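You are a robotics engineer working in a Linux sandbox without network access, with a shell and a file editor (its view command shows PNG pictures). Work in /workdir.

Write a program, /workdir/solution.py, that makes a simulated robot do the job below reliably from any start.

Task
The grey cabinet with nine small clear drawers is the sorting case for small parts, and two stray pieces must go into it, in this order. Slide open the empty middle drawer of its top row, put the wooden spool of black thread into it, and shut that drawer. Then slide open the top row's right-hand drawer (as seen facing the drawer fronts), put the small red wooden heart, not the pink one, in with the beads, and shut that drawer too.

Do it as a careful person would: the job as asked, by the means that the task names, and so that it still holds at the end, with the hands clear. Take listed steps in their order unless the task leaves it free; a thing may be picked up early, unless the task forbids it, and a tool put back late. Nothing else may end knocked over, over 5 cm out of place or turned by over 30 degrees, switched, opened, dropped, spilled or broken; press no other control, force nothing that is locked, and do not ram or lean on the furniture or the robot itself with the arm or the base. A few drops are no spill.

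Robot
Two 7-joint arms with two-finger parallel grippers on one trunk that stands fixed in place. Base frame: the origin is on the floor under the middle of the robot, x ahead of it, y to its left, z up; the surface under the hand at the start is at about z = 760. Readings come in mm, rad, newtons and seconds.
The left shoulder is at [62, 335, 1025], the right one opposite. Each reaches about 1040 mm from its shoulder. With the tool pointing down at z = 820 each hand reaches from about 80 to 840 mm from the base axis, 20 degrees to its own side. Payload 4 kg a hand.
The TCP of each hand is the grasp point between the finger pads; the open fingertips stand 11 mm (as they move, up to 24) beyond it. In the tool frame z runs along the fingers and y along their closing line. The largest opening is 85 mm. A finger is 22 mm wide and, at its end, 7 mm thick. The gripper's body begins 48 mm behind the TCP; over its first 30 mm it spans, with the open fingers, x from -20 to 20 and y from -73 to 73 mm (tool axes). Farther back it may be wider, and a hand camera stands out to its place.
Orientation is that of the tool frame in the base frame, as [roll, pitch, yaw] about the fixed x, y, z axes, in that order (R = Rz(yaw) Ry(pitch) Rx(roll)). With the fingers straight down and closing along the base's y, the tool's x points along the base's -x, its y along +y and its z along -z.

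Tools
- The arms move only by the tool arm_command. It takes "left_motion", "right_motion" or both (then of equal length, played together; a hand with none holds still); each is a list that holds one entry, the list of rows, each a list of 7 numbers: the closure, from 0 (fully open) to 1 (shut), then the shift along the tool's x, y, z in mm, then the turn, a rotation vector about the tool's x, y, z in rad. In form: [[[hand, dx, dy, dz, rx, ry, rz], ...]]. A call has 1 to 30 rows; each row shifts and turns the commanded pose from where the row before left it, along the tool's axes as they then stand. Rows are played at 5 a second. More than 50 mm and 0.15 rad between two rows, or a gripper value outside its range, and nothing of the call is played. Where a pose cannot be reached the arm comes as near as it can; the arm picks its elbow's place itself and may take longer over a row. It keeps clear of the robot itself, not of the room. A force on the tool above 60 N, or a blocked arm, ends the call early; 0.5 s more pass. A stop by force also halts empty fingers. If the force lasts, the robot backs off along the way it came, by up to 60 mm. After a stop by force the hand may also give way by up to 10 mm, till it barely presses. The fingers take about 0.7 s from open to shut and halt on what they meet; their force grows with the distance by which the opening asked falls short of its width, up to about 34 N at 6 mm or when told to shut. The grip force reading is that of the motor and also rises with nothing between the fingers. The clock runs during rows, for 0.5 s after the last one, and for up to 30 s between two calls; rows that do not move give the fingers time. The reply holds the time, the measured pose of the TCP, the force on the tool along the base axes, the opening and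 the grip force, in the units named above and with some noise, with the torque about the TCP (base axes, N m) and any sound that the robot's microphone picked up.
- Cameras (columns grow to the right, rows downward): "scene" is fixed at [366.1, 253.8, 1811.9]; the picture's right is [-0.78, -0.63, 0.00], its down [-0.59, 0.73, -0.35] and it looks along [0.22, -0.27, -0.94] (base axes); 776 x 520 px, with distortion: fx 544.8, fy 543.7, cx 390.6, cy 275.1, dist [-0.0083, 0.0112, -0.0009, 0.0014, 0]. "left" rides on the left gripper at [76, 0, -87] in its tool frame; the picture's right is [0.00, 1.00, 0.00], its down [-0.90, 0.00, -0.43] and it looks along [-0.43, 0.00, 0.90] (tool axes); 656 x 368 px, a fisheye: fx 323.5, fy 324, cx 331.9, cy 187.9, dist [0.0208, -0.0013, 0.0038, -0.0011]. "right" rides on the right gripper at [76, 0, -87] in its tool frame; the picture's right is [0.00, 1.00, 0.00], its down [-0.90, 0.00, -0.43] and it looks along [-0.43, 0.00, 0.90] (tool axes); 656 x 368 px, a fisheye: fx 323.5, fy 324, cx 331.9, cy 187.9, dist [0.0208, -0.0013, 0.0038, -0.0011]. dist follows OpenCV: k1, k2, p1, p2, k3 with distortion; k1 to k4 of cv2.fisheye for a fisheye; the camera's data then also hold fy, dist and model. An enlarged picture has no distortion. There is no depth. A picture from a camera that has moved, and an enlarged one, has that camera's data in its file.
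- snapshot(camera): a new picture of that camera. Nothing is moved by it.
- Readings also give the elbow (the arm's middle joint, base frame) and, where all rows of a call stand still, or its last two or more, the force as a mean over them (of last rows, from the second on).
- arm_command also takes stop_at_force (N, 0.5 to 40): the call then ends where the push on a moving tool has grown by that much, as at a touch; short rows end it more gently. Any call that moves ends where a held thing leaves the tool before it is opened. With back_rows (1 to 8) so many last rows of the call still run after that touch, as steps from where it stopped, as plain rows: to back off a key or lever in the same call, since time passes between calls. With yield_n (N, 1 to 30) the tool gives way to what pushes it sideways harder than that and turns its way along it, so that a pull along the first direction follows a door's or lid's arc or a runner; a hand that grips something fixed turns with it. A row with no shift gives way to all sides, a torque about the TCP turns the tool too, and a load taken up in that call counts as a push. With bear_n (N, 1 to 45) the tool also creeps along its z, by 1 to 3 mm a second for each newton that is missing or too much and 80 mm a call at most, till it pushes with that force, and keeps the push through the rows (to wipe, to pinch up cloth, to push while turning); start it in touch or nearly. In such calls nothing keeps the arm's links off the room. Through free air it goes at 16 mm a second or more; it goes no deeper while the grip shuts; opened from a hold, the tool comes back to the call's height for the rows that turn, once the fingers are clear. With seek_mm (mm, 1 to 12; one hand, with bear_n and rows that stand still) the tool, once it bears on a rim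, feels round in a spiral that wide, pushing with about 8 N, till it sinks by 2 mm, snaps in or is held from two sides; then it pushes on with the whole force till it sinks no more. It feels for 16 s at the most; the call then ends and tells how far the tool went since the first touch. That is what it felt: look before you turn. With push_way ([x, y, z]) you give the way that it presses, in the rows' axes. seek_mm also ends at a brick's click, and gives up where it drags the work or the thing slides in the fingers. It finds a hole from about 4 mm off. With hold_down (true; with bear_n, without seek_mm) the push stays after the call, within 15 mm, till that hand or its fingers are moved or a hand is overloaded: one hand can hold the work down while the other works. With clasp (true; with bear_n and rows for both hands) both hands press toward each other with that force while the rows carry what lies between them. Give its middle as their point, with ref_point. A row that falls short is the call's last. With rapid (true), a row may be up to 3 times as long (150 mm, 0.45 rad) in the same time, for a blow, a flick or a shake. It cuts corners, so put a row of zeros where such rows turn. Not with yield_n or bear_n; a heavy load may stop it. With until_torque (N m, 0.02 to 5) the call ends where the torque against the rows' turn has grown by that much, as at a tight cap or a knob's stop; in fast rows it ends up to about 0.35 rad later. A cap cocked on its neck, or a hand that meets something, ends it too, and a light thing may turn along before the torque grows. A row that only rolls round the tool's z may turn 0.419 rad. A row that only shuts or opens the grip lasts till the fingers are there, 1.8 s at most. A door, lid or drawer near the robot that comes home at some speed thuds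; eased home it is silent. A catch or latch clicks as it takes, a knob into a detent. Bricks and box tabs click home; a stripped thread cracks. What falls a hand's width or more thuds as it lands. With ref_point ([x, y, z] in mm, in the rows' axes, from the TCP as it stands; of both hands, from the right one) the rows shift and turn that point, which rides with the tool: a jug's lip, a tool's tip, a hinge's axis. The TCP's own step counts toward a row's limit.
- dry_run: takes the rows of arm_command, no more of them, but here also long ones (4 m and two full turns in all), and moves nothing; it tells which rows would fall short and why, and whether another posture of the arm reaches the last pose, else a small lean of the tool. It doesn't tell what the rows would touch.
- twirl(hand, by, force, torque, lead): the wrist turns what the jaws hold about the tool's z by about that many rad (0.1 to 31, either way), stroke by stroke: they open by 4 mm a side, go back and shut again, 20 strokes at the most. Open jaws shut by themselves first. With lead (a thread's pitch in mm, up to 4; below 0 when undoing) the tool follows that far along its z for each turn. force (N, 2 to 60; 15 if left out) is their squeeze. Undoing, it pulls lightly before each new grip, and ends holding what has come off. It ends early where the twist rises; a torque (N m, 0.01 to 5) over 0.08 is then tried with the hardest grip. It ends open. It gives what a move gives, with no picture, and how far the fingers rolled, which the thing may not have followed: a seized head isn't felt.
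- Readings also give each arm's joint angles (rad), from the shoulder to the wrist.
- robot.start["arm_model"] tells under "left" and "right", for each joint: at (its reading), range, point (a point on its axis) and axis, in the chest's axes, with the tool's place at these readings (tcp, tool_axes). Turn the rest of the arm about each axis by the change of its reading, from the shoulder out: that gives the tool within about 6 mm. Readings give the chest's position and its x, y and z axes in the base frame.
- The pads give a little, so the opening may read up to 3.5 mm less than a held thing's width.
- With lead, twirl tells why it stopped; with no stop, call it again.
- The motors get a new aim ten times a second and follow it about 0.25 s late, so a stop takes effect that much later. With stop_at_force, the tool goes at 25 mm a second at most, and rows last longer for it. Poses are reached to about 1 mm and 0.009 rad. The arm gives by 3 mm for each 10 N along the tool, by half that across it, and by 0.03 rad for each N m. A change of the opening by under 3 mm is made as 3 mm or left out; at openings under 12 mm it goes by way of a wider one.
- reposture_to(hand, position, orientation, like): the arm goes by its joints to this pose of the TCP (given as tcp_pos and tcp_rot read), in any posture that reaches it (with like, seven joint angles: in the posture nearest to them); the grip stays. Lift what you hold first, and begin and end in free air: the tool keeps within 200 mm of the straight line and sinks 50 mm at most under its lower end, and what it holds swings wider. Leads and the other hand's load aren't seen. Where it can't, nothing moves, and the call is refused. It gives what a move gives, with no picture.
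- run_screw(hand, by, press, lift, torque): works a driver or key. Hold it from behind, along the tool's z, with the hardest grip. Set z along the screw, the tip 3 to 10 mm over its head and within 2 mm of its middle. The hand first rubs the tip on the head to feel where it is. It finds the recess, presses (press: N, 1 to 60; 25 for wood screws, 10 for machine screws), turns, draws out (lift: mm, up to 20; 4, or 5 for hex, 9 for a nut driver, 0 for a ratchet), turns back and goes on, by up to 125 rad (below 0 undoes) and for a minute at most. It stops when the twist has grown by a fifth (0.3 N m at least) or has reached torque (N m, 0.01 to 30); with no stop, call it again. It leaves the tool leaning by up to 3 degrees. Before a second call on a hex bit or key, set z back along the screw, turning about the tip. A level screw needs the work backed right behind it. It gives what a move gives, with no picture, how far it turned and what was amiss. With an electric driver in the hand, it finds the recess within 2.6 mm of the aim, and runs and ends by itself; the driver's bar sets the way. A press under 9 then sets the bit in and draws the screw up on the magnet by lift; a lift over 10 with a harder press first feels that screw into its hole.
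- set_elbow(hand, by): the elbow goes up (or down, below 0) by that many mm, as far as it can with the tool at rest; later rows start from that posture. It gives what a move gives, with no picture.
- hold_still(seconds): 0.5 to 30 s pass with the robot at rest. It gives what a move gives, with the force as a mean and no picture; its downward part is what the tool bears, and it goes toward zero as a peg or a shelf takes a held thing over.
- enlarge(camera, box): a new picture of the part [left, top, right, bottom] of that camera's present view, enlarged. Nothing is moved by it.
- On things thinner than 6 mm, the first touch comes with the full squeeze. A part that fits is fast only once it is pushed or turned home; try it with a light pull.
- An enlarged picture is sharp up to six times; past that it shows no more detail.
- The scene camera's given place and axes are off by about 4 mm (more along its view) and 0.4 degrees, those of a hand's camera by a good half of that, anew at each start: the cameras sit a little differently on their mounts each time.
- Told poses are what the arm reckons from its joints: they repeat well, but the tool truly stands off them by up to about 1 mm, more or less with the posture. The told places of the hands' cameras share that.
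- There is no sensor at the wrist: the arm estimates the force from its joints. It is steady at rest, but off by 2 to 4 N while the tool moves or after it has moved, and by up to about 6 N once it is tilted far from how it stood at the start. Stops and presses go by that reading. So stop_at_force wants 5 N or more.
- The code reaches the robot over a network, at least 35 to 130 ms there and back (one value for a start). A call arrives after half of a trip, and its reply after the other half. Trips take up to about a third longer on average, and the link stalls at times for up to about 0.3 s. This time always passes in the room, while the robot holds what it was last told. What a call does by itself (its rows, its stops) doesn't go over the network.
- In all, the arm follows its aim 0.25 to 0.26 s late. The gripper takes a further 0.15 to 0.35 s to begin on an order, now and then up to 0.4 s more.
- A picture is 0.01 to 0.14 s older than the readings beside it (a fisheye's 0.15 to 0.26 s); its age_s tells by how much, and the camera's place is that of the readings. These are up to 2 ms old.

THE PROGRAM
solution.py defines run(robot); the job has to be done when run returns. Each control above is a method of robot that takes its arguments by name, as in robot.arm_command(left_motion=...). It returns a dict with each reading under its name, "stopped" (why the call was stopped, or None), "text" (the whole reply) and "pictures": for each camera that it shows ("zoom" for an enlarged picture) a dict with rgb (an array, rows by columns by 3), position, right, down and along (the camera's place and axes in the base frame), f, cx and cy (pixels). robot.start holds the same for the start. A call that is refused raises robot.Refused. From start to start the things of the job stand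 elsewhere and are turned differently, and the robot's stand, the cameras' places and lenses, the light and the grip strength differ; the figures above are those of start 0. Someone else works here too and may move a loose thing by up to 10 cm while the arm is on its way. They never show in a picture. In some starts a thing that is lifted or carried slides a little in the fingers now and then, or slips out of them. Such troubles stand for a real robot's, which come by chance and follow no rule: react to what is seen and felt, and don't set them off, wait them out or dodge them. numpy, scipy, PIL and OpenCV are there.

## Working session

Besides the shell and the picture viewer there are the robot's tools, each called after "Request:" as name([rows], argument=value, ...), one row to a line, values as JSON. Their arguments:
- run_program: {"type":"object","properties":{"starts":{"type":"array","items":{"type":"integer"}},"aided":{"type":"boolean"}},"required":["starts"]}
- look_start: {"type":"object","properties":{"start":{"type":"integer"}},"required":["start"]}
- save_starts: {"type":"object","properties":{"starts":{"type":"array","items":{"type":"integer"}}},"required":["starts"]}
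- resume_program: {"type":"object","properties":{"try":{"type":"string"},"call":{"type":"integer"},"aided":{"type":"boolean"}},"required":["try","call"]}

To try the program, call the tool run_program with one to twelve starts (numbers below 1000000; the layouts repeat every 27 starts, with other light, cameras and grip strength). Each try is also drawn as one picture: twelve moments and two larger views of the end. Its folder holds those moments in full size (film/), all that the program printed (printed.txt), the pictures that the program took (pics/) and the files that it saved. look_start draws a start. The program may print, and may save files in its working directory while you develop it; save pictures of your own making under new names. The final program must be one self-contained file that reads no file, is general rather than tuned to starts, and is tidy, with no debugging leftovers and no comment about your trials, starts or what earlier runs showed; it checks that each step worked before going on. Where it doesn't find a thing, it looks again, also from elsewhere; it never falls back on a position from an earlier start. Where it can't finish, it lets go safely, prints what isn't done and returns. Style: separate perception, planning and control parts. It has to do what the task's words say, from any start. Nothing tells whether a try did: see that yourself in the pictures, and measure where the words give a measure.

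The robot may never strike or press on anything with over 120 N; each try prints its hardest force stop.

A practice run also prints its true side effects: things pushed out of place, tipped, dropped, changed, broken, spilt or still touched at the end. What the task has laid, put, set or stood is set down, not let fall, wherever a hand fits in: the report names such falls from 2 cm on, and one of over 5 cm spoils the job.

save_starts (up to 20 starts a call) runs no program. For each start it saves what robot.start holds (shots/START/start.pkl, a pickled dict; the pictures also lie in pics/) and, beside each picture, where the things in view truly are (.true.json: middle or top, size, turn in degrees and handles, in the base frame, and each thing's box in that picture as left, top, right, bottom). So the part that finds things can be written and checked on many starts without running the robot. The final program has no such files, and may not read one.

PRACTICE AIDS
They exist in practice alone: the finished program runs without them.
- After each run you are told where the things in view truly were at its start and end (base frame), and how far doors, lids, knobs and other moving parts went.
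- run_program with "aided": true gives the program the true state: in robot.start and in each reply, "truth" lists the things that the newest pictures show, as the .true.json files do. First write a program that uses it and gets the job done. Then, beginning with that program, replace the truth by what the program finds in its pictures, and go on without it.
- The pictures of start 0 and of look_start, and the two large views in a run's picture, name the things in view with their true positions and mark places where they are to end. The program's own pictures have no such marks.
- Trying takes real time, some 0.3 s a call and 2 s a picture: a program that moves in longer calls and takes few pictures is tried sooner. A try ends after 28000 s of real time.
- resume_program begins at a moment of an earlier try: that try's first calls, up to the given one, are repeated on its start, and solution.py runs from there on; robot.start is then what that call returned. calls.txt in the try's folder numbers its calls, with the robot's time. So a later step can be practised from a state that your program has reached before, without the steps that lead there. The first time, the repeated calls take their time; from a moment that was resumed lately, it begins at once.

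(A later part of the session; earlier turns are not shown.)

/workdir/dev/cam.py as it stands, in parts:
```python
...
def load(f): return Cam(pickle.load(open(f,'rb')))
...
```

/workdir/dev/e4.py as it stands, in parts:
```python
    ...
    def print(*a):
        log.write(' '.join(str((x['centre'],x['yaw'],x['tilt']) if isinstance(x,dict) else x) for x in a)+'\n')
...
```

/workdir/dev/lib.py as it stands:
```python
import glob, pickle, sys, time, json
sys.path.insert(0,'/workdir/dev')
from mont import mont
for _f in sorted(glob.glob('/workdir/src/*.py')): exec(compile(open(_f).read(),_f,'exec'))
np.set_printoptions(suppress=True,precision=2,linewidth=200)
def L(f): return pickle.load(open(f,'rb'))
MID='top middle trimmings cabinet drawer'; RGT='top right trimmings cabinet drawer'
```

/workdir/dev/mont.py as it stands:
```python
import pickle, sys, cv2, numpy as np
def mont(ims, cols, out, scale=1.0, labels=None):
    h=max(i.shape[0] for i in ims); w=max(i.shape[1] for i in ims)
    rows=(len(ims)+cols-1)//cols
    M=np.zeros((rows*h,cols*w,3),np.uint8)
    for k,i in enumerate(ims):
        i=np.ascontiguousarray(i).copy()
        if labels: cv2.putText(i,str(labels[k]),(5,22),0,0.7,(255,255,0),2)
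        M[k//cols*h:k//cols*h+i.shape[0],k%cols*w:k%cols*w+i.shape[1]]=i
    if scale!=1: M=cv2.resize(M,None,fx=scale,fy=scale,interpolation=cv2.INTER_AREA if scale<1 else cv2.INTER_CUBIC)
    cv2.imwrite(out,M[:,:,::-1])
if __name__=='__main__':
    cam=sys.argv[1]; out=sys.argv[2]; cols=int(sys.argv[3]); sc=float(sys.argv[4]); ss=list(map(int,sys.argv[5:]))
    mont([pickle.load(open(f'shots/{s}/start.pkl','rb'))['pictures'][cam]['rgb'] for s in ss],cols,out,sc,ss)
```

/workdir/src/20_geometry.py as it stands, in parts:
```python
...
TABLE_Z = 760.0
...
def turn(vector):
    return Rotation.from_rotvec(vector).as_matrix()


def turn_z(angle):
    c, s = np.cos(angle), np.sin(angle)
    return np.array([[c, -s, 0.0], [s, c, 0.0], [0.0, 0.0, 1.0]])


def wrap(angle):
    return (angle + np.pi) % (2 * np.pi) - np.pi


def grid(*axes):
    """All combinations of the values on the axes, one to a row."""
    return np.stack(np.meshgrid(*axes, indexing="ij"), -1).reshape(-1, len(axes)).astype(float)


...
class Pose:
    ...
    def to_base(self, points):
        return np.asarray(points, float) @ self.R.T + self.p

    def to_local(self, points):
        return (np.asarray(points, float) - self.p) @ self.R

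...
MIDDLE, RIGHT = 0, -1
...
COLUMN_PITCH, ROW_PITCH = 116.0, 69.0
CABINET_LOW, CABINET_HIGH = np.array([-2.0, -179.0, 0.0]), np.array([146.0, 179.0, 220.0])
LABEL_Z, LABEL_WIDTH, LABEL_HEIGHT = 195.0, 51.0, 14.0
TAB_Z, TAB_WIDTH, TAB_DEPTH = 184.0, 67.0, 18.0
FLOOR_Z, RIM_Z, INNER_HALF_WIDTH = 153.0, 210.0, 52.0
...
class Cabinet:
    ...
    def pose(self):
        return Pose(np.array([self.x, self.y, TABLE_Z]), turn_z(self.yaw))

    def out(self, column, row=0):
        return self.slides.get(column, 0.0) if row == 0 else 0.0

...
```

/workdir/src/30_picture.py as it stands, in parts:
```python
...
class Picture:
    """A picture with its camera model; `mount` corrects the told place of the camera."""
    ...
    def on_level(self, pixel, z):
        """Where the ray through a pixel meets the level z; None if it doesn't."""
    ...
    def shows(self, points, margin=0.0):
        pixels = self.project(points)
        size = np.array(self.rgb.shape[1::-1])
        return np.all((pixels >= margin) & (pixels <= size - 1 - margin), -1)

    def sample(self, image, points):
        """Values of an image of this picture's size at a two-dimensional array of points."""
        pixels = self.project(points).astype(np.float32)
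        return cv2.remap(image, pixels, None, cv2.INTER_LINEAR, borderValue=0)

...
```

View /workdir/view/x.png

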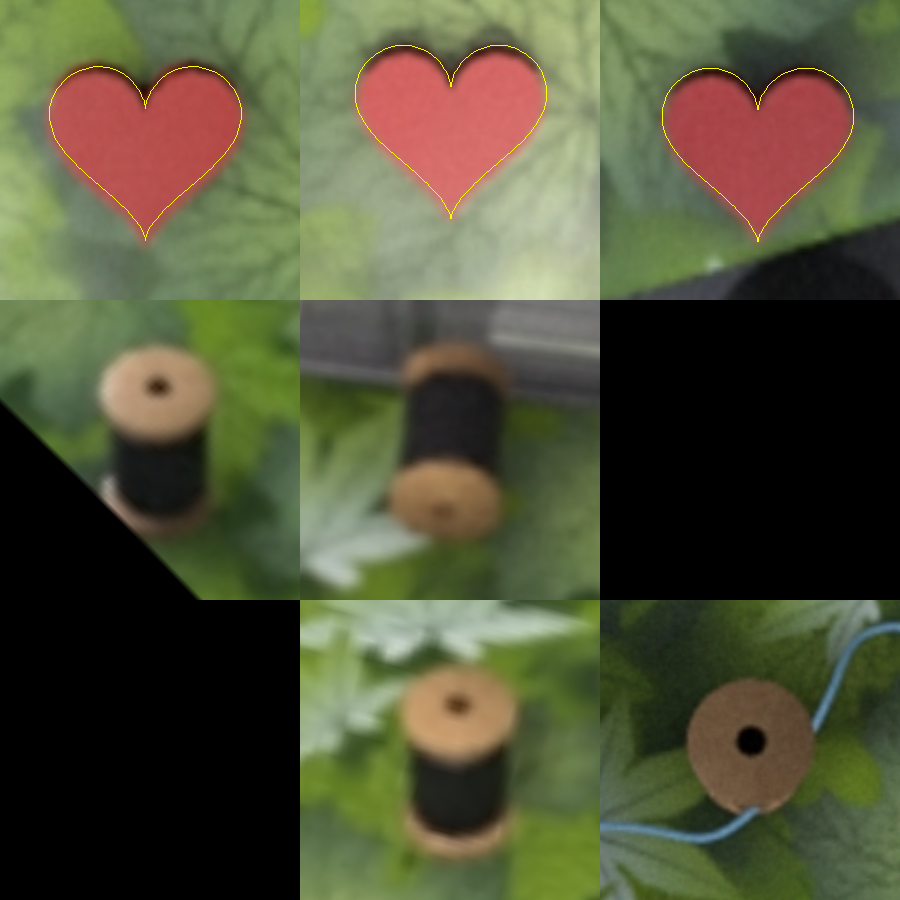

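```bash
cd /workdir; cat > dev/data.py <<'E'
def start_truth(s):
    T={}
    for c in ('scene','left','right'):
        for t in json.load(open(f'/workdir/shots/{s}/pics/000_{c}.true.json'))['things']: T.setdefault(t['name'],t)
    return T
def start_views():
    for s in sorted(int(p.split('/')[-1]) for p in glob.glob('/workdir/shots/*')):
        d=L(f'/workdir/shots/{s}/start.pkl'); T=start_truth(s)
        for c in ('scene','left','right'): yield f'{s}:{c}',d['pictures'][c],T
def run_views(names):
    for d in sorted(glob.glob('/workdir/runs/00[78]_*')):
        for n in names:
            p=L(f'{d}/{n}.pkl'); yield f"{d.split('start')[1]}:{n}",p,p['truth']
E
echo "exec(open('/workdir/dev/data.py').read())" >> dev/lib.py
cat > dev/t7.py <<'E'
exec(open('/workdir/dev/lib.py').read())
import matplotlib; matplotlib.use('Agg'); import matplotlib.pyplot as plt
E
python3 -c "import matplotlib" ; cat > dev/t7.py <<'E'
exec(open('/workdir/dev/lib.py').read())
import itertools
A={'red':[],'pink':[],'wood':[]}
for name,p,T in itertools.chain(start_views(),run_views(['survey_left','survey_right','top_left','top_right','heart0','heart1','spool0','spool1'])):
    P=Picture(p); H=np.array(T[MID]['handles'][0][:2])
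    for k,c in (('red',[*T['wooden heart']['centre'][:2],765]),('pink',[*(H+[-57,-486]),765]),('wood',[*T['thread spool']['centre'][:2],803])):
        if k=='wood' and 'heart' in name: continue
        if not P.shows(np.array(c,float),10): continue
        pts=np.array(c)+grid(np.arange(-16,17,1.),np.arange(-16,17,1.),[0]); v=P.sample(P.rgb,pts[None])[0].astype(float)
        s=v[:,0]-v[:,1]; top=v[np.argsort(-s)[:250]]; m=np.median(top,0)
        if m[0]-m[1]<6: continue
        hsv=cv2.cvtColor((m/255).astype(np.float32)[None,None],cv2.COLOR_RGB2HSV)[0,0]
        A[k].append((name,m,(hsv[0]+180)%360-180,hsv[1],hsv[2]))
for k,V in A.items():
    X=np.array([v[2:] for v in V]); print(k,len(V)); print(np.percentile(X,[0,2,10,50,90,98,100],axis=0).T)
    for j in (0,1):
        o=np.argsort(X[:,j]); print('  ',[(V[i][0],V[i][1].astype(int).tolist()) for i in list(o[:3])+list(o[-3:])])
E
python3 dev/t7.py
```

```text
red 158
[[-2.89 -1.37  0.    2.16  3.74  4.46  6.31]
 [ 0.53  0.57  0.61  0.7   0.74  0.76  0.77]
 [ 0.45  0.51  0.57  0.68  0.79  0.95  1.  ]]
   [('36:scene', [146, 63, 67]), ('26:heart1', [168, 70, 73]), ('26:heart0', [179, 72, 75]), ('10:left', [171, 53, 43]), ('7:left', [177, 55, 44]), ('39:left', [242, 76, 56])]
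   [('12:heart1', [212, 103, 100]), ('1:heart1', [155, 68, 70]), ('11:scene', [254, 121, 111]), ('27:left', [162, 46, 38]), ('39:left', [242, 76, 56]), ('39:right', [235, 66, 54])]
pink 106
[[-49.62 -34.89 -30.   -21.02 -13.73  10.57  25.  ]
 [  0.06   0.07   0.28   0.43   0.45   0.47   0.49]
 [  0.31   0.44   0.54   0.73   0.87   0.99   1.  ]]
   [('36:scene', [151, 99, 142]), ('11:scene', [254, 234, 246]), ('28:scene', [180, 108, 150]), ('21:right', [148, 139, 137]), ('31:right', [133, 120, 113]), ('27:right', [128, 121, 116])]
   [('17:right', [134, 126, 130]), ('38:right', [111, 103, 106]), ('2:right', [123, 115, 114]), ('1:survey_left', [153, 81, 103]), ('37:scene', [174, 90, 113]), ('27:left', [185, 94, 111])]
wood 148
[[26.62 27.68 29.02 30.86 33.71 35.01 45.37]
 [ 0.27  0.35  0.38  0.44  0.49  0.51  0.55]
 [ 0.4   0.54  0.63  0.76  0.9   0.94  0.96]]
   [('26:scene', [184, 147, 117]), ('24:scene', [246, 188, 140]), ('38:right', [230, 169, 117]), ('35:scene', [167, 141, 104]), ('14:right', [192, 162, 117]), ('36:scene', [150, 140, 109])]
   [('36:scene', [150, 140, 109]), ('32:scene', [189, 164, 129]), ('14:scene', [226, 194, 153]), ('1:left', [232, 170, 112]), ('1:survey_left', [225, 164, 107]), ('27:left', [166, 117, 75])]Traceback (most recent call last):
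  File "<string>", line 1, in <module>
    import matplotlib
ModuleNotFoundError: No module named 'matplotlib'
```

```bash
cd /workdir; python3 - <<'E'
s=open('src/20_geometry.py').read()
s=s.replace("LABEL_HEIGHT = 195.0","LABEL_HEIGHT = 194.7").replace("CABINET_LOW, CABINET_HIGH = np.array([-2.0, -179.0, 0.0]), np.array([146.0, 179.0, 220.0])","CABINET_DEPTH, CABINET_HALF_WIDTH, CABINET_HEIGHT = 148.0, 179.0, 220.0")
s+='''    def covers(self, point, margin=0.0):
        x, y, _ = self.pose.to_local(point)
        return -margin < x < CABINET_DEPTH + margin and abs(y) < CABINET_HALF_WIDTH + margin

    def in_drawer(self, column, point):
        """Whether a point lies inside the part of a top drawer that is pulled out."""
        x, y, z = self.pose.to_local(point) - [0, column * COLUMN_PITCH, 0]
        return -self.out(column) < x < 12 and abs(y) < INNER_HALF_WIDTH and FLOOR_Z < z < RIM_Z


def circle(radius, z, count=24):
    angle = np.linspace(0, 2 * np.pi, count, endpoint=False)
    return np.column_stack([radius * np.cos(angle), radius * np.sin(angle), np.full(count, z)])


def heart_outline(z):
    t = np.linspace(0, 2 * np.pi, 48, endpoint=False)
    y = 13 * np.cos(t) - 5 * np.cos(2 * t) - 2 * np.cos(3 * t) - np.cos(4 * t) + 2.5
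    return np.column_stack([16 * np.sin(t) * np.abs(np.sin(t)) ** 1.7, y, np.full(len(t), z)])


# A piece's frame has its origin in the middle. The spool's axis is z; the heart lies in
# the x-y plane with its tip toward -y.
SPOOL_RADIUS, SPOOL_LENGTH, FLANGE, THREAD_RADIUS, BORE_RADIUS = 14.0, 43.0, 4.0, 12.0, 3.2
HEART_THICKNESS = 5.0
BEAD_HEIGHT = 19.0


@dataclass(frozen=True, eq=False)
class Piece:
    name: str
    column: int
    hull: np.ndarray


SPOOL = Piece("spool", MIDDLE, np.vstack([circle(SPOOL_RADIUS, side * SPOOL_LENGTH / 2, 12)
                                          for side in (-1, 1)]))
HEART = Piece("red heart", RIGHT, np.vstack([heart_outline(side * HEART_THICKNESS / 2)[::2]
                                             for side in (-1, 1)]))


@dataclass(frozen=True)
class Sighting:
    piece: Piece
    pose: Pose
    level: float  # height of what it rests on
    match: float  # 0 to 1, how well its model fits the picture

'''
open('src/20_geometry.py','w').write(s)
E
cat > src/32_pieces.py <<'E'

# ---- The pieces, by drawing their models over colour maps ----------------------------

def ramp(values, zero, one):
    return np.clip((values - zero) / (one - zero), 0.0, 1.0)


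def hue_saturation_value(picture):
    smooth = cv2.GaussianBlur(picture.rgb.astype(np.float32) / 255, (0, 0), 0.6)
    hue, saturation, value = cv2.split(cv2.cvtColor(smooth, cv2.COLOR_RGB2HSV))
    return (hue + 180) % 360 - 180, saturation, value


def colour_maps(piece, picture):
    """How much each pixel looks like the piece's main colour, and like black thread."""
    hue, saturation, value = hue_saturation_value(picture)
    if piece is HEART:
        red = ramp(hue, -12, -7) * ramp(hue, 26, 14) * ramp(saturation, 0.3, 0.45)
        return red * ramp(value, 0.06, 0.12), np.zeros_like(red)
    around = cv2.GaussianBlur(value, (0, 0), 25)
    black = ramp(value / np.maximum(around, 0.2), 0.65, 0.45) * ramp(saturation * value, 0.11, 0.06)
    wood = (ramp(hue, 8, 16) * ramp(hue, 58, 44) * ramp(saturation, 0.14, 0.24)
            * ramp(saturation, 0.8, 0.68))
    return wood * (1 - black), black


def faces(piece, pose, eye):
    """Outlines of the piece from back to front, each with the index of its colour map."""
    if piece is HEART:
        return [(0, heart_outline(HEART_THICKNESS / 2))]
    near = 1.0 if pose.to_local(eye)[2] > 0 else -1.0
    end, inner = near * SPOOL_LENGTH / 2, near * (SPOOL_LENGTH / 2 - FLANGE)
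    parts = [(0, SPOOL_RADIUS, -end, -inner), (1, THREAD_RADIUS, -inner, inner),
             (0, SPOOL_RADIUS, inner, end), (1, BORE_RADIUS, end, end)]
    return [(colour, np.vstack([circle(r, a), circle(r, b)])) for colour, r, a, b in parts]


def resting_pose(piece, lying, level, x, y, yaw):
    if piece is HEART:
        return Pose(np.array([x, y, level + HEART_THICKNESS / 2]), turn_z(yaw))
    if lying:
        return Pose(np.array([x, y, level + SPOOL_RADIUS]), turn_z(yaw) @ turn([0, np.pi / 2, 0]))
    return Pose(np.array([x, y, level + SPOOL_LENGTH / 2]), np.eye(3))


class Window:
    """The colour maps round a place, at a fixed scale, for drawing a piece's model on."""

    SIZE, MM_PER_PIXEL = 128, 0.8

    def __init__(self, picture, maps, piece, middle):
        self.piece, self.eye = piece, picture.pose.p
        self.depth = np.linalg.norm(middle - self.eye)
        along = (middle - self.eye) / self.depth
        right = np.cross(picture.pose.R[:, 1], along)
        right /= np.linalg.norm(right)
        self.axes = np.column_stack([right, np.cross(along, right), along])
        steps = (np.arange(self.SIZE) - self.SIZE / 2) * self.MM_PER_PIXEL
        points = middle + steps[None, :, None] * right + steps[:, None, None] * self.axes[:, 1]
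        self.main, self.black = (picture.sample(image, points) for image in maps)
        self.blur = max(0.8, 0.6 * self.depth / picture.focal[0] / self.MM_PER_PIXEL)

    def match(self, pose):
        """The overlap, over the union, of the drawn model and the colours in the picture."""
        drawn = np.zeros((self.SIZE, self.SIZE, 2), np.uint8)
        for colour, outline in faces(self.piece, pose, self.eye):
            local = (pose.to_base(outline) - self.eye) @ self.axes
            pixels = local[:, :2] / local[:, 2:] * self.depth / self.MM_PER_PIXEL + self.SIZE / 2
            pixels = np.round(pixels * 16).astype(np.int32)
            polygon = pixels if self.piece is HEART else cv2.convexHull(pixels)
            cv2.fillPoly(drawn, [polygon], (0, 255) if colour else (255, 0), cv2.LINE_8, 4)
        near = cv2.dilate(drawn.max(2), np.ones((13, 13), np.uint8)) / np.float32(255)
        main, black = cv2.split(cv2.GaussianBlur(drawn / np.float32(255), (0, 0), self.blur))
        shared = np.minimum(main, self.main).sum() + np.minimum(black, self.black).sum()
        stray = (near * np.maximum(self.black - black, 0)).sum()
        union = np.maximum(main, self.main * near).sum() + black.sum() + 0.2 * stray
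        return float(shared / max(union, 1.0))


def fit_piece(picture, maps, piece, pixel, level):
    """The best fit of the piece resting on a level and covering a pixel, or None."""
    heights = {False: HEART_THICKNESS} if piece is HEART else {False: SPOOL_LENGTH, True: SPOOL_RADIUS}
    best = None
    for lying, height in heights.items():
        seed = picture.on_level(pixel, level + height)
        if seed is None:
            continue
        window = Window(picture, maps, piece, seed)

        def misfit(values, lying=lying, window=window):
            return -window.match(resting_pose(piece, lying, level, *values))

        if piece is HEART:
            starts = [(seed[0] + 2 * np.sin(a), seed[1] - 2 * np.cos(a), a)
                      for a in np.radians(np.arange(0, 360, 20))]
        elif lying:
            starts = [(seed[0] + d * np.cos(a), seed[1] + d * np.sin(a), a)
                      for a in np.radians(np.arange(0, 180, 20)) for d in (-19, 0, 19)]
        else:
            lower = [picture.on_level(pixel, level + z) for z in (SPOOL_LENGTH, 20, 2)]
            starts = [(p[0], p[1], 0.0) for p in lower]
        start = np.array(min(starts, key=misfit))
        if -misfit(start) < 0.25:
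            continue
        simplex = np.vstack([start, start + np.diag([3.0, 3.0, 0.2])])
        result = minimize(misfit, start, method="Nelder-Mead",
                          options={"initial_simplex": simplex, "maxfev": 90, "xatol": 0.1, "fatol": 0.002})
        if best is None or -result.fun > best.match:
            best = Sighting(piece, resting_pose(piece, lying, level, *result.x), level, -result.fun)
    return best


def blobs(image):
    count, _, stats, centres = cv2.connectedComponentsWithStats((image > 0.5).astype(np.uint8))
    return [(centres[i], stats[i, cv2.CC_STAT_AREA]) for i in range(1, count)]


def hidden_by_cabinet(cabinet, eye, point):
    ray = cabinet.pose.to_local(point + np.linspace(0, 1, 150)[:, None] * (eye - point))
    return bool(np.any((ray[:, 0] > 14) & (ray[:, 0] < CABINET_DEPTH) & (ray[:, 2] < CABINET_HEIGHT - 2)
                       & (np.abs(ray[:, 1]) < CABINET_HALF_WIDTH)))


def supports(cabinet, piece):
    """Levels that the piece may rest on, each with a test of whether it reaches to a point."""
    found = [(TABLE_Z, lambda p: 250 < p[0] < 1100 and abs(p[1]) < 750 and not cabinet.covers(p))]
    if cabinet.out(piece.column) > 30:
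        for height in (0.0,) if piece is SPOOL else (0.0, BEAD_HEIGHT):
            found.append((TABLE_Z + FLOOR_Z + height, lambda p: cabinet.in_drawer(piece.column, p)))
    return found


def find_piece(picture, piece, cabinet):
    """All places in a picture that look like the piece, the best match first."""
    maps = colour_maps(piece, picture)
    seeds = [(pixel, area, 180 if piece is HEART else 35) for pixel, area in blobs(maps[0])]
    near_wood = cv2.dilate(maps[0], np.ones((7, 7), np.uint8))
    seeds += [(pixel, area, 300) for pixel, area in blobs(maps[1])
              if area < 40 or near_wood[round(pixel[1]), round(pixel[0])] < 0.5]
    found = []
    for pixel, area, least in seeds:
        fits = []
        for level, reaches in supports(cabinet, piece):
            point = picture.on_level(pixel, level + (3 if piece is HEART else 20))
            if point is None or not reaches(point) or hidden_by_cabinet(cabinet, picture.pose.p, point):
                continue
            if least < area * (np.linalg.norm(point - picture.pose.p) / picture.focal[0]) ** 2 < 1600:
                fits.append(fit_piece(picture, maps, piece, pixel, level))
        found += sorted(filter(None, fits), key=lambda s: -s.match)[:1]
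    distinct = []
    for sighting in sorted(found, key=lambda s: -s.match):
        if all(np.linalg.norm(sighting.pose.p - other.pose.p) > 25 for other in distinct):
            distinct.append(sighting)
    return distinct

E
cat > dev/t8.py <<'E'
exec(open('/workdir/dev/lib.py').read())
import itertools
def cab(T): 
    h=T[MID]['handles'][0]; return Cabinet(h[0]+7.6+T[MID]['now'],h[1],0,{0:T[MID]['now'],-1:T[RGT]['now']})
R={}
for name,p,T in itertools.chain(start_views(),run_views(['survey_left','survey_right','top_left','top_right','heart0','heart1','spool0','spool1'])):
    P=Picture(p); c=cab(T)
    for pc,k in ((SPOOL,'thread spool'),(HEART,'wooden heart')):
        if pc is SPOOL and 'heart' in name: continue
        t=time.time(); F=find_piece(P,pc,c); t=time.time()-t; C=np.array(T[k]['centre'])
        good=[f for f in F if np.linalg.norm(f.pose.p-C)<25]; bad=[f for f in F if np.linalg.norm(f.pose.p-C)>=25]
        kind=name.split(':')[1]; r=R.setdefault((pc.name,kind),dict(g=[],b=[],e=[],miss=[],t=[],y=[]))
        r['t'].append(t); r['b']+= [(round(f.match,2),name,f.pose.p.round()) for f in bad]
        if good:
            r['g'].append(good[0].match); r['e'].append(np.linalg.norm(good[0].pose.p-C))
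            if pc is HEART: r['y'].append(abs(np.degrees(wrap(np.arctan2(good[0].pose.R[1,0],good[0].pose.R[0,0])-np.radians(T[k]['yaw'])))))
        elif P.shows(C*1.,12): r['miss'].append(name.split(':')[0])
for k,r in R.items():
    print(k,'match',np.percentile(r['g'] or [0],[0,20,50]),'err',np.percentile(r['e'] or [0],[50,100]),'yaw',np.percentile(r['y'] or [0],[50,100]),'miss',' '.join(r['miss']),'bad',[(a,b,c.tolist()) for a,b,c in sorted(r['b'],key=lambda x:-x[0])[:2]],'t',round(max(r['t']),1))
E
python3 dev/t8.py
```

```text
('spool', 'scene') match [0.52 0.68 0.72] err [ 6.44 13.92] yaw [0. 0.] miss 11 bad [(np.float64(0.79), '4:scene', [289.0, 74.0, 774.0]), (np.float64(0.75), '8:scene', [332.0, -143.0, 774.0])] t 1.0
('red heart', 'scene') match [0.8  0.86 0.9 ] err [ 6.49 13.55] yaw [1.29 3.83] miss  bad [(np.float64(0.58), '5:scene', [1070.0, -272.0, 762.0]), (np.float64(0.54), '27:scene', [1015.0, -215.0, 762.0])] t 0.2
('spool', 'left') match [0.54 0.58 0.63] err [3.42 7.37] yaw [0. 0.] miss  bad [(np.float64(0.76), '18:left', [1000.0, -559.0, 774.0]), (np.float64(0.76), '27:left', [789.0, -525.0, 774.0])] t 2.1
('red heart', 'left') match [0.7  0.82 0.85] err [ 4.26 10.14] yaw [  1.94 132.88] miss  bad [(np.float64(0.62), '27:left', [1061.0, -291.0, 762.0]), (np.float64(0.56), '27:left', [662.0, -412.0, 762.0])] t 0.1
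('spool', 'right') match [0.51 0.61 0.64] err [ 4.2  15.95] yaw [0. 0.] miss  bad [(np.float64(0.76), '23:right', [709.0, -459.0, 774.0]), (np.float64(0.76), '26:right', [919.0, 443.0, 774.0])] t 1.9
('red heart', 'right') match [0.75 0.83 0.87] err [3.42 7.7 ] yaw [2.22 6.94] miss  bad [(np.float64(0.5), '7:right', [1065.0, -335.0, 762.0]), (np.float64(0.49), '31:right', [1055.0, -288.0, 762.0])] t 0.2
('spool', 'survey_left') match [0.63 0.63 0.64] err [4.94 5.54] yaw [0. 0.] miss  bad [(np.float64(0.61), '10:survey_left', [882.0, -434.0, 774.0]), (np.float64(0.55), '26:survey_left', [927.0, -387.0, 774.0])] t 0.7
('red heart', 'survey_left') match [0.84 0.85 0.85] err [4.89 7.15] yaw [1.68 4.5 ] miss  bad [] t 0.1
('spool', 'survey_right') match [0.54 0.58 0.64] err [3.94 6.45] yaw [0. 0.] miss  bad [(np.float64(0.38), '0:survey_right', [1068.0, -164.0, 774.0]), (np.float64(0.37), '15:survey_right', [1110.0, -214.0, 774.0])] t 0.8
('red heart', 'survey_right') match [0.88 0.89 0.9 ] err [2.77 6.93] yaw [0.39 1.99] miss  bad [] t 0.1
('spool', 'top_left') match [0.63 0.7  0.76] err [3.26 4.1 ] yaw [0. 0.] miss  bad [(np.float64(0.75), '1:top_left', [283.0, 73.0, 774.0]), (np.float64(0.75), '1:top_left', [307.0, 79.0, 774.0])] t 0.8
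('red heart', 'top_left') match [0.76 0.85 0.9 ] err [5.22 8.3 ] yaw [ 2.4  19.85] miss  bad [(np.float64(0.41), '1:top_left', [255.0, -600.0, 762.0]), (np.float64(0.41), '1:top_left', [278.0, -536.0, 762.0])] t 0.1
('spool', 'top_right') match [0.44 0.61 0.69] err [2.68 5.49] yaw [0. 0.] miss  bad [(np.float64(0.48), '10:top_right', [323.0, -615.0, 774.0]), (np.float64(0.4), '0:top_right', [327.0, -698.0, 774.0])] t 1.1
('red heart', 'top_right') match [0.42 0.7  0.9 ] err [ 4.17 11.58] yaw [  3.89 154.44] miss  bad [] t 0.1
('red heart', 'heart0') match [0.92 0.92 0.93] err [2.74 3.34] yaw [1.05 2.42] miss  bad [] t 0.1
('red heart', 'heart1') match [0.91 0.91 0.93] err [2.61 3.41] yaw [0.94 2.76] miss  bad [] t 0.0
('spool', 'spool0') match [0.81 0.86 0.86] err [2.18 4.46] yaw [0. 0.] miss  bad [(np.float64(0.76), '26:spool0', [296.0, -223.0, 782.0]), (np.float64(0.74), '26:spool0', [316.0, -290.0, 774.0])] t 0.8
('red heart', 'spool0') match [0.81 0.86 0.9 ] err [ 4.56 13.25] yaw [  3.48 132.75] miss  bad [(np.float64(0.39), '1:spool0', [342.0, -272.0, 762.0])] t 0.1
('spool', 'spool1') match [0.8  0.83 0.87] err [1.81 4.35] yaw [0. 0.] miss  bad [(np.float64(0.74), '26:spool1', [383.0, -149.0, 774.0]), (np.float64(0.72), '26:spool1', [395.0, -123.0, 774.0])] t 0.5
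('red heart', 'spool1') match [0.79 0.8  0.86] err [ 5.65 13.66] yaw [  1.6  135.08] miss  bad [] t 0.0
```

```bash
cd /workdir && ls -la . src dev && cat src/10_head.py src/20_geometry.py src/30_picture.py
```

```text
.:
total 48
drwxr-xr-x  9 agent agent 4096 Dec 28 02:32 .
drwxr-xr-x 22 root  root  4096 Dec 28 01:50 ..
drwxr-xr-x  2 agent agent 4096 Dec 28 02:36 dev
drwxr-xr-x  2 agent agent 4096 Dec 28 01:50 pics
drwxr-xr-x 13 agent agent 4096 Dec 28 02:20 runs
drwxr-xr-x 42 agent agent 4096 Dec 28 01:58 shots
-rw-r--r--  1 agent agent 8782 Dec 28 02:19 solution.py
drwxr-xr-x  2 agent agent 4096 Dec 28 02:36 src
drwxr-xr-x  3 agent agent 4096 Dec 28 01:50 start0
drwxr-xr-x  2 agent agent 4096 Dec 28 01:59 view

dev:
total 84
drwxr-xr-x 2 agent agent 4096 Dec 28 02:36 .
drwxr-xr-x 9 agent agent 4096 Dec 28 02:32 ..
-rw-r--r-- 1 agent agent 2717 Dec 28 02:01 base.py
-rw-r--r-- 1 agent agent 2559 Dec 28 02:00 cam.py
-rw-r--r-- 1 agent agent  626 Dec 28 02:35 data.py
-rw-r--r-- 1 agent agent  663 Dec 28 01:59 e1.py
-rw-r--r-- 1 agent agent 1440 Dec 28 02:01 e2.py
-rw-r--r-- 1 agent agent  817 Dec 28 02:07 e3.py
-rw-r--r-- 1 agent agent 6065 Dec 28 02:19 e4.py
-rw-r--r-- 1 agent agent  414 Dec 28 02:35 lib.py
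-rw-r--r-- 1 agent agent  851 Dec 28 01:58 mont.py
-rw-r--r-- 1 agent agent  885 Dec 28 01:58 summ.py
-rw-r--r-- 1 agent agent  481 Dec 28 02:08 t1.py
-rw-r--r-- 1 agent agent  970 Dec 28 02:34 t2.py
-rw-r--r-- 1 agent agent  841 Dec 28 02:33 t3.py
-rw-r--r-- 1 agent agent 1075 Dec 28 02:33 t4.py
-rw-r--r-- 1 agent agent 1321 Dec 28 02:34 t5.py
-rw-r--r-- 1 agent agent 1451 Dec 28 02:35 t6.py
-rw-r--r-- 1 agent agent 1192 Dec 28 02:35 t7.py
-rw-r--r-- 1 agent agent 1492 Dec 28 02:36 t8.py

src:
total 40
drwxr-xr-x 2 agent agent 4096 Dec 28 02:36 .
drwxr-xr-x 9 agent agent 4096 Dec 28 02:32 ..
-rw-r--r-- 1 agent agent  439 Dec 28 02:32 10_head.py
-rw-r--r-- 1 agent agent 4987 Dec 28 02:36 20_geometry.py
-rw-r--r-- 1 agent agent 3028 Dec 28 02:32 30_picture.py
-rw-r--r-- 1 agent agent 6233 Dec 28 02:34 31_cabinet.py
-rw-r--r-- 1 agent agent 7850 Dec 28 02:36 32_pieces.py
"""Put the thread spool and the red heart into their drawers of the sorting cabinet.

Parts: geometry and models, perception, planning, control, and the job itself.
Lengths are in mm, angles in rad, forces in N, all in the base frame unless said otherwise.
"""
from dataclasses import dataclass, field, replace

import cv2
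import numpy as np
from scipy.optimize import least_squares, minimize
from scipy.spatial.transform import Rotation


# ======================================================================================
# Geometry and models
# ======================================================================================

TABLE_Z = 760.0
UP = np.array([0.0, 0.0, 1.0])


class Trouble(Exception):
    """A step did not work out."""


def turn(vector):
    return Rotation.from_rotvec(vector).as_matrix()


def turn_z(angle):
    c, s = np.cos(angle), np.sin(angle)
    return np.array([[c, -s, 0.0], [s, c, 0.0], [0.0, 0.0, 1.0]])


def wrap(angle):
    return (angle + np.pi) % (2 * np.pi) - np.pi


def grid(*axes):
    """All combinations of the values on the axes, one to a row."""
    return np.stack(np.meshgrid(*axes, indexing="ij"), -1).reshape(-1, len(axes)).astype(float)


@dataclass(frozen=True)
class Pose:
    p: np.ndarray
    R: np.ndarray

    def to_base(self, points):
        return np.asarray(points, float) @ self.R.T + self.p

    def to_local(self, points):
        return (np.asarray(points, float) - self.p) @ self.R

    def moved(self, shift):
        return Pose(self.p + shift, self.R)

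    def backed(self, distance):
        return self.moved(-distance * self.R[:, 2])

    def gap(self, other):
        """The shift (base axes) and the rotation vector (own axes) that lead to the other."""
        return other.p - self.p, Rotation.from_matrix(self.R.T @ other.R).as_rotvec()

    def toward(self, other, share):
        shift, rotation = self.gap(other)
        return Pose(self.p + share * shift, self.R @ turn(share * rotation))


def tool_axes(tilt, heading):
    """Fingers `tilt` off straight down toward `heading`, closing level, camera ahead or on top."""
    c, s = np.cos(tilt), np.sin(tilt)
    return turn_z(heading) @ np.array([[c, 0.0, s], [0.0, -1.0, 0.0], [s, 0.0, -c]])


# The cabinet's frame: origin on the table under the middle of the drawer fronts,
# x into the cabinet, y to the left as seen from the front, z up.
MIDDLE, RIGHT = 0, -1
DRAWERS = [(column, row) for row in range(3) for column in (1, 0, -1)]
COLUMN_PITCH, ROW_PITCH = 116.0, 69.0
CABINET_DEPTH, CABINET_HALF_WIDTH, CABINET_HEIGHT = 148.0, 179.0, 220.0
LABEL_Z, LABEL_WIDTH, LABEL_HEIGHT = 194.7, 51.0, 14.0
TAB_Z, TAB_WIDTH, TAB_DEPTH = 184.0, 67.0, 18.0
FLOOR_Z, RIM_Z, INNER_HALF_WIDTH = 153.0, 210.0, 52.0
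TRAVEL = 117.0


@dataclass(frozen=True)
class Cabinet:
    x: float
    y: float
    yaw: float
    slides: dict = field(default_factory=dict)  # column of the top row -> how far it is out

    @property
    def pose(self):
        return Pose(np.array([self.x, self.y, TABLE_Z]), turn_z(self.yaw))

    def out(self, column, row=0):
        return self.slides.get(column, 0.0) if row == 0 else 0.0

    def with_slide(self, column, slide):
        return replace(self, slides={**self.slides, column: slide})

    def at(self, column, row, x, y, z):
        """A point of a drawer; x counts from its front, z as if it were in the top row."""
        return self.pose.to_base([x - self.out(column, row), y + column * COLUMN_PITCH,
                                  z - row * ROW_PITCH])

    def label(self, column, row=0):
        return self.at(column, row, 0.0, 0.0, LABEL_Z)

    def covers(self, point, margin=0.0):
        x, y, _ = self.pose.to_local(point)
        return -margin < x < CABINET_DEPTH + margin and abs(y) < CABINET_HALF_WIDTH + margin

    def in_drawer(self, column, point):
        """Whether a point lies inside the part of a top drawer that is pulled out."""
        x, y, z = self.pose.to_local(point) - [0, column * COLUMN_PITCH, 0]
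        return -self.out(column) < x < 12 and abs(y) < INNER_HALF_WIDTH and FLOOR_Z < z < RIM_Z


def circle(radius, z, count=24):
    angle = np.linspace(0, 2 * np.pi, count, endpoint=False)
    return np.column_stack([radius * np.cos(angle), radius * np.sin(angle), np.full(count, z)])


def heart_outline(z):
    t = np.linspace(0, 2 * np.pi, 48, endpoint=False)
    y = 13 * np.cos(t) - 5 * np.cos(2 * t) - 2 * np.cos(3 * t) - np.cos(4 * t) + 2.5
    return np.column_stack([16 * np.sin(t) * np.abs(np.sin(t)) ** 1.7, y, np.full(len(t), z)])


# A piece's frame has its origin in the middle. The spool's axis is z; the heart lies in
# the x-y plane with its tip toward -y.
SPOOL_RADIUS, SPOOL_LENGTH, FLANGE, THREAD_RADIUS, BORE_RADIUS = 14.0, 43.0, 4.0, 12.0, 3.2
HEART_THICKNESS = 5.0
BEAD_HEIGHT = 19.0


@dataclass(frozen=True, eq=False)
class Piece:
    name: str
    column: int
    hull: np.ndarray


SPOOL = Piece("spool", MIDDLE, np.vstack([circle(SPOOL_RADIUS, side * SPOOL_LENGTH / 2, 12)
                                          for side in (-1, 1)]))
HEART = Piece("red heart", RIGHT, np.vstack([heart_outline(side * HEART_THICKNESS / 2)[::2]
                                             for side in (-1, 1)]))


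@dataclass(frozen=True)
class Sighting:
    piece: Piece
    pose: Pose
    level: float  # height of what it rests on
    match: float  # 0 to 1, how well its model fits the picture


# ======================================================================================
# Perception
# ======================================================================================

class Picture:
    """A picture with its camera model; `mount` corrects the told place of the camera."""

    def __init__(self, data, mount=np.zeros(6)):
        self.data = data
        self.rgb = data["rgb"]
        u, _, vt = np.linalg.svd(np.array([data["right"], data["down"], data["along"]], float))
        told = (u @ vt).T
        self.pose = Pose(np.array(data["position"], float) + told @ mount[:3],
                         told @ turn(mount[3:]))
        self.focal = np.array([data["f"], data.get("fy", data["f"])], float)
        self.centre = np.array([data["cx"], data["cy"]], float)
        self.dist = np.array(data.get("dist", np.zeros(5)), float)
        self.fisheye = data.get("model") == "fisheye"

    def project(self, points):
        """Pixels of points; what lies behind the camera lands far outside the picture."""
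        local, k = self.pose.to_local(points), self.dist
        if self.fisheye:
            radius = np.maximum(np.hypot(local[..., 0], local[..., 1]), 1e-9)
            angle = np.minimum(np.arctan2(radius, local[..., 2]), 1.5)
            a2 = angle * angle
            bent = angle * (1 + a2 * (k[0] + a2 * (k[1] + a2 * (k[2] + a2 * k[3]))))
            flat = local[..., :2] * (bent / radius)[..., None]
        else:
            ideal = np.clip(local[..., :2] / np.maximum(local[..., 2:], 1e-6), -1.2, 1.2)
            x, y = ideal[..., 0], ideal[..., 1]
            r2 = x * x + y * y
            gain = 1 + r2 * (k[0] + r2 * (k[1] + r2 * k[4]))
            flat = np.stack([x * gain + 2 * k[2] * x * y + k[3] * (r2 + 2 * x * x),
                             y * gain + k[2] * (r2 + 2 * y * y) + 2 * k[3] * x * y], -1)
        return flat * self.focal + self.centre

    def on_level(self, pixel, z):
        """Where the ray through a pixel meets the level z; None if it doesn't."""
        flat = ((np.asarray(pixel, float) - self.centre) / self.focal).reshape(1, 1, 2)
        undistort = cv2.fisheye.undistortPoints if self.fisheye else cv2.undistortPoints
        ray = self.pose.R @ np.append(undistort(flat, np.eye(3), self.dist).ravel(), 1.0)
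        if ray[2] > -0.2 or z > self.pose.p[2] - 20:
            return None
        return self.pose.p + ray * (z - self.pose.p[2]) / ray[2]

    def shows(self, points, margin=0.0):
        pixels = self.project(points)
        size = np.array(self.rgb.shape[1::-1])
        return np.all((pixels >= margin) & (pixels <= size - 1 - margin), -1)

    def sample(self, image, points):
        """Values of an image of this picture's size at a two-dimensional array of points."""
        pixels = self.project(points).astype(np.float32)
        return cv2.remap(image, pixels, None, cv2.INTER_LINEAR, borderValue=0)

    def whiteness(self, blur):
        return cv2.GaussianBlur(self.rgb.min(2).astype(np.float32), (0, 0), blur)
```

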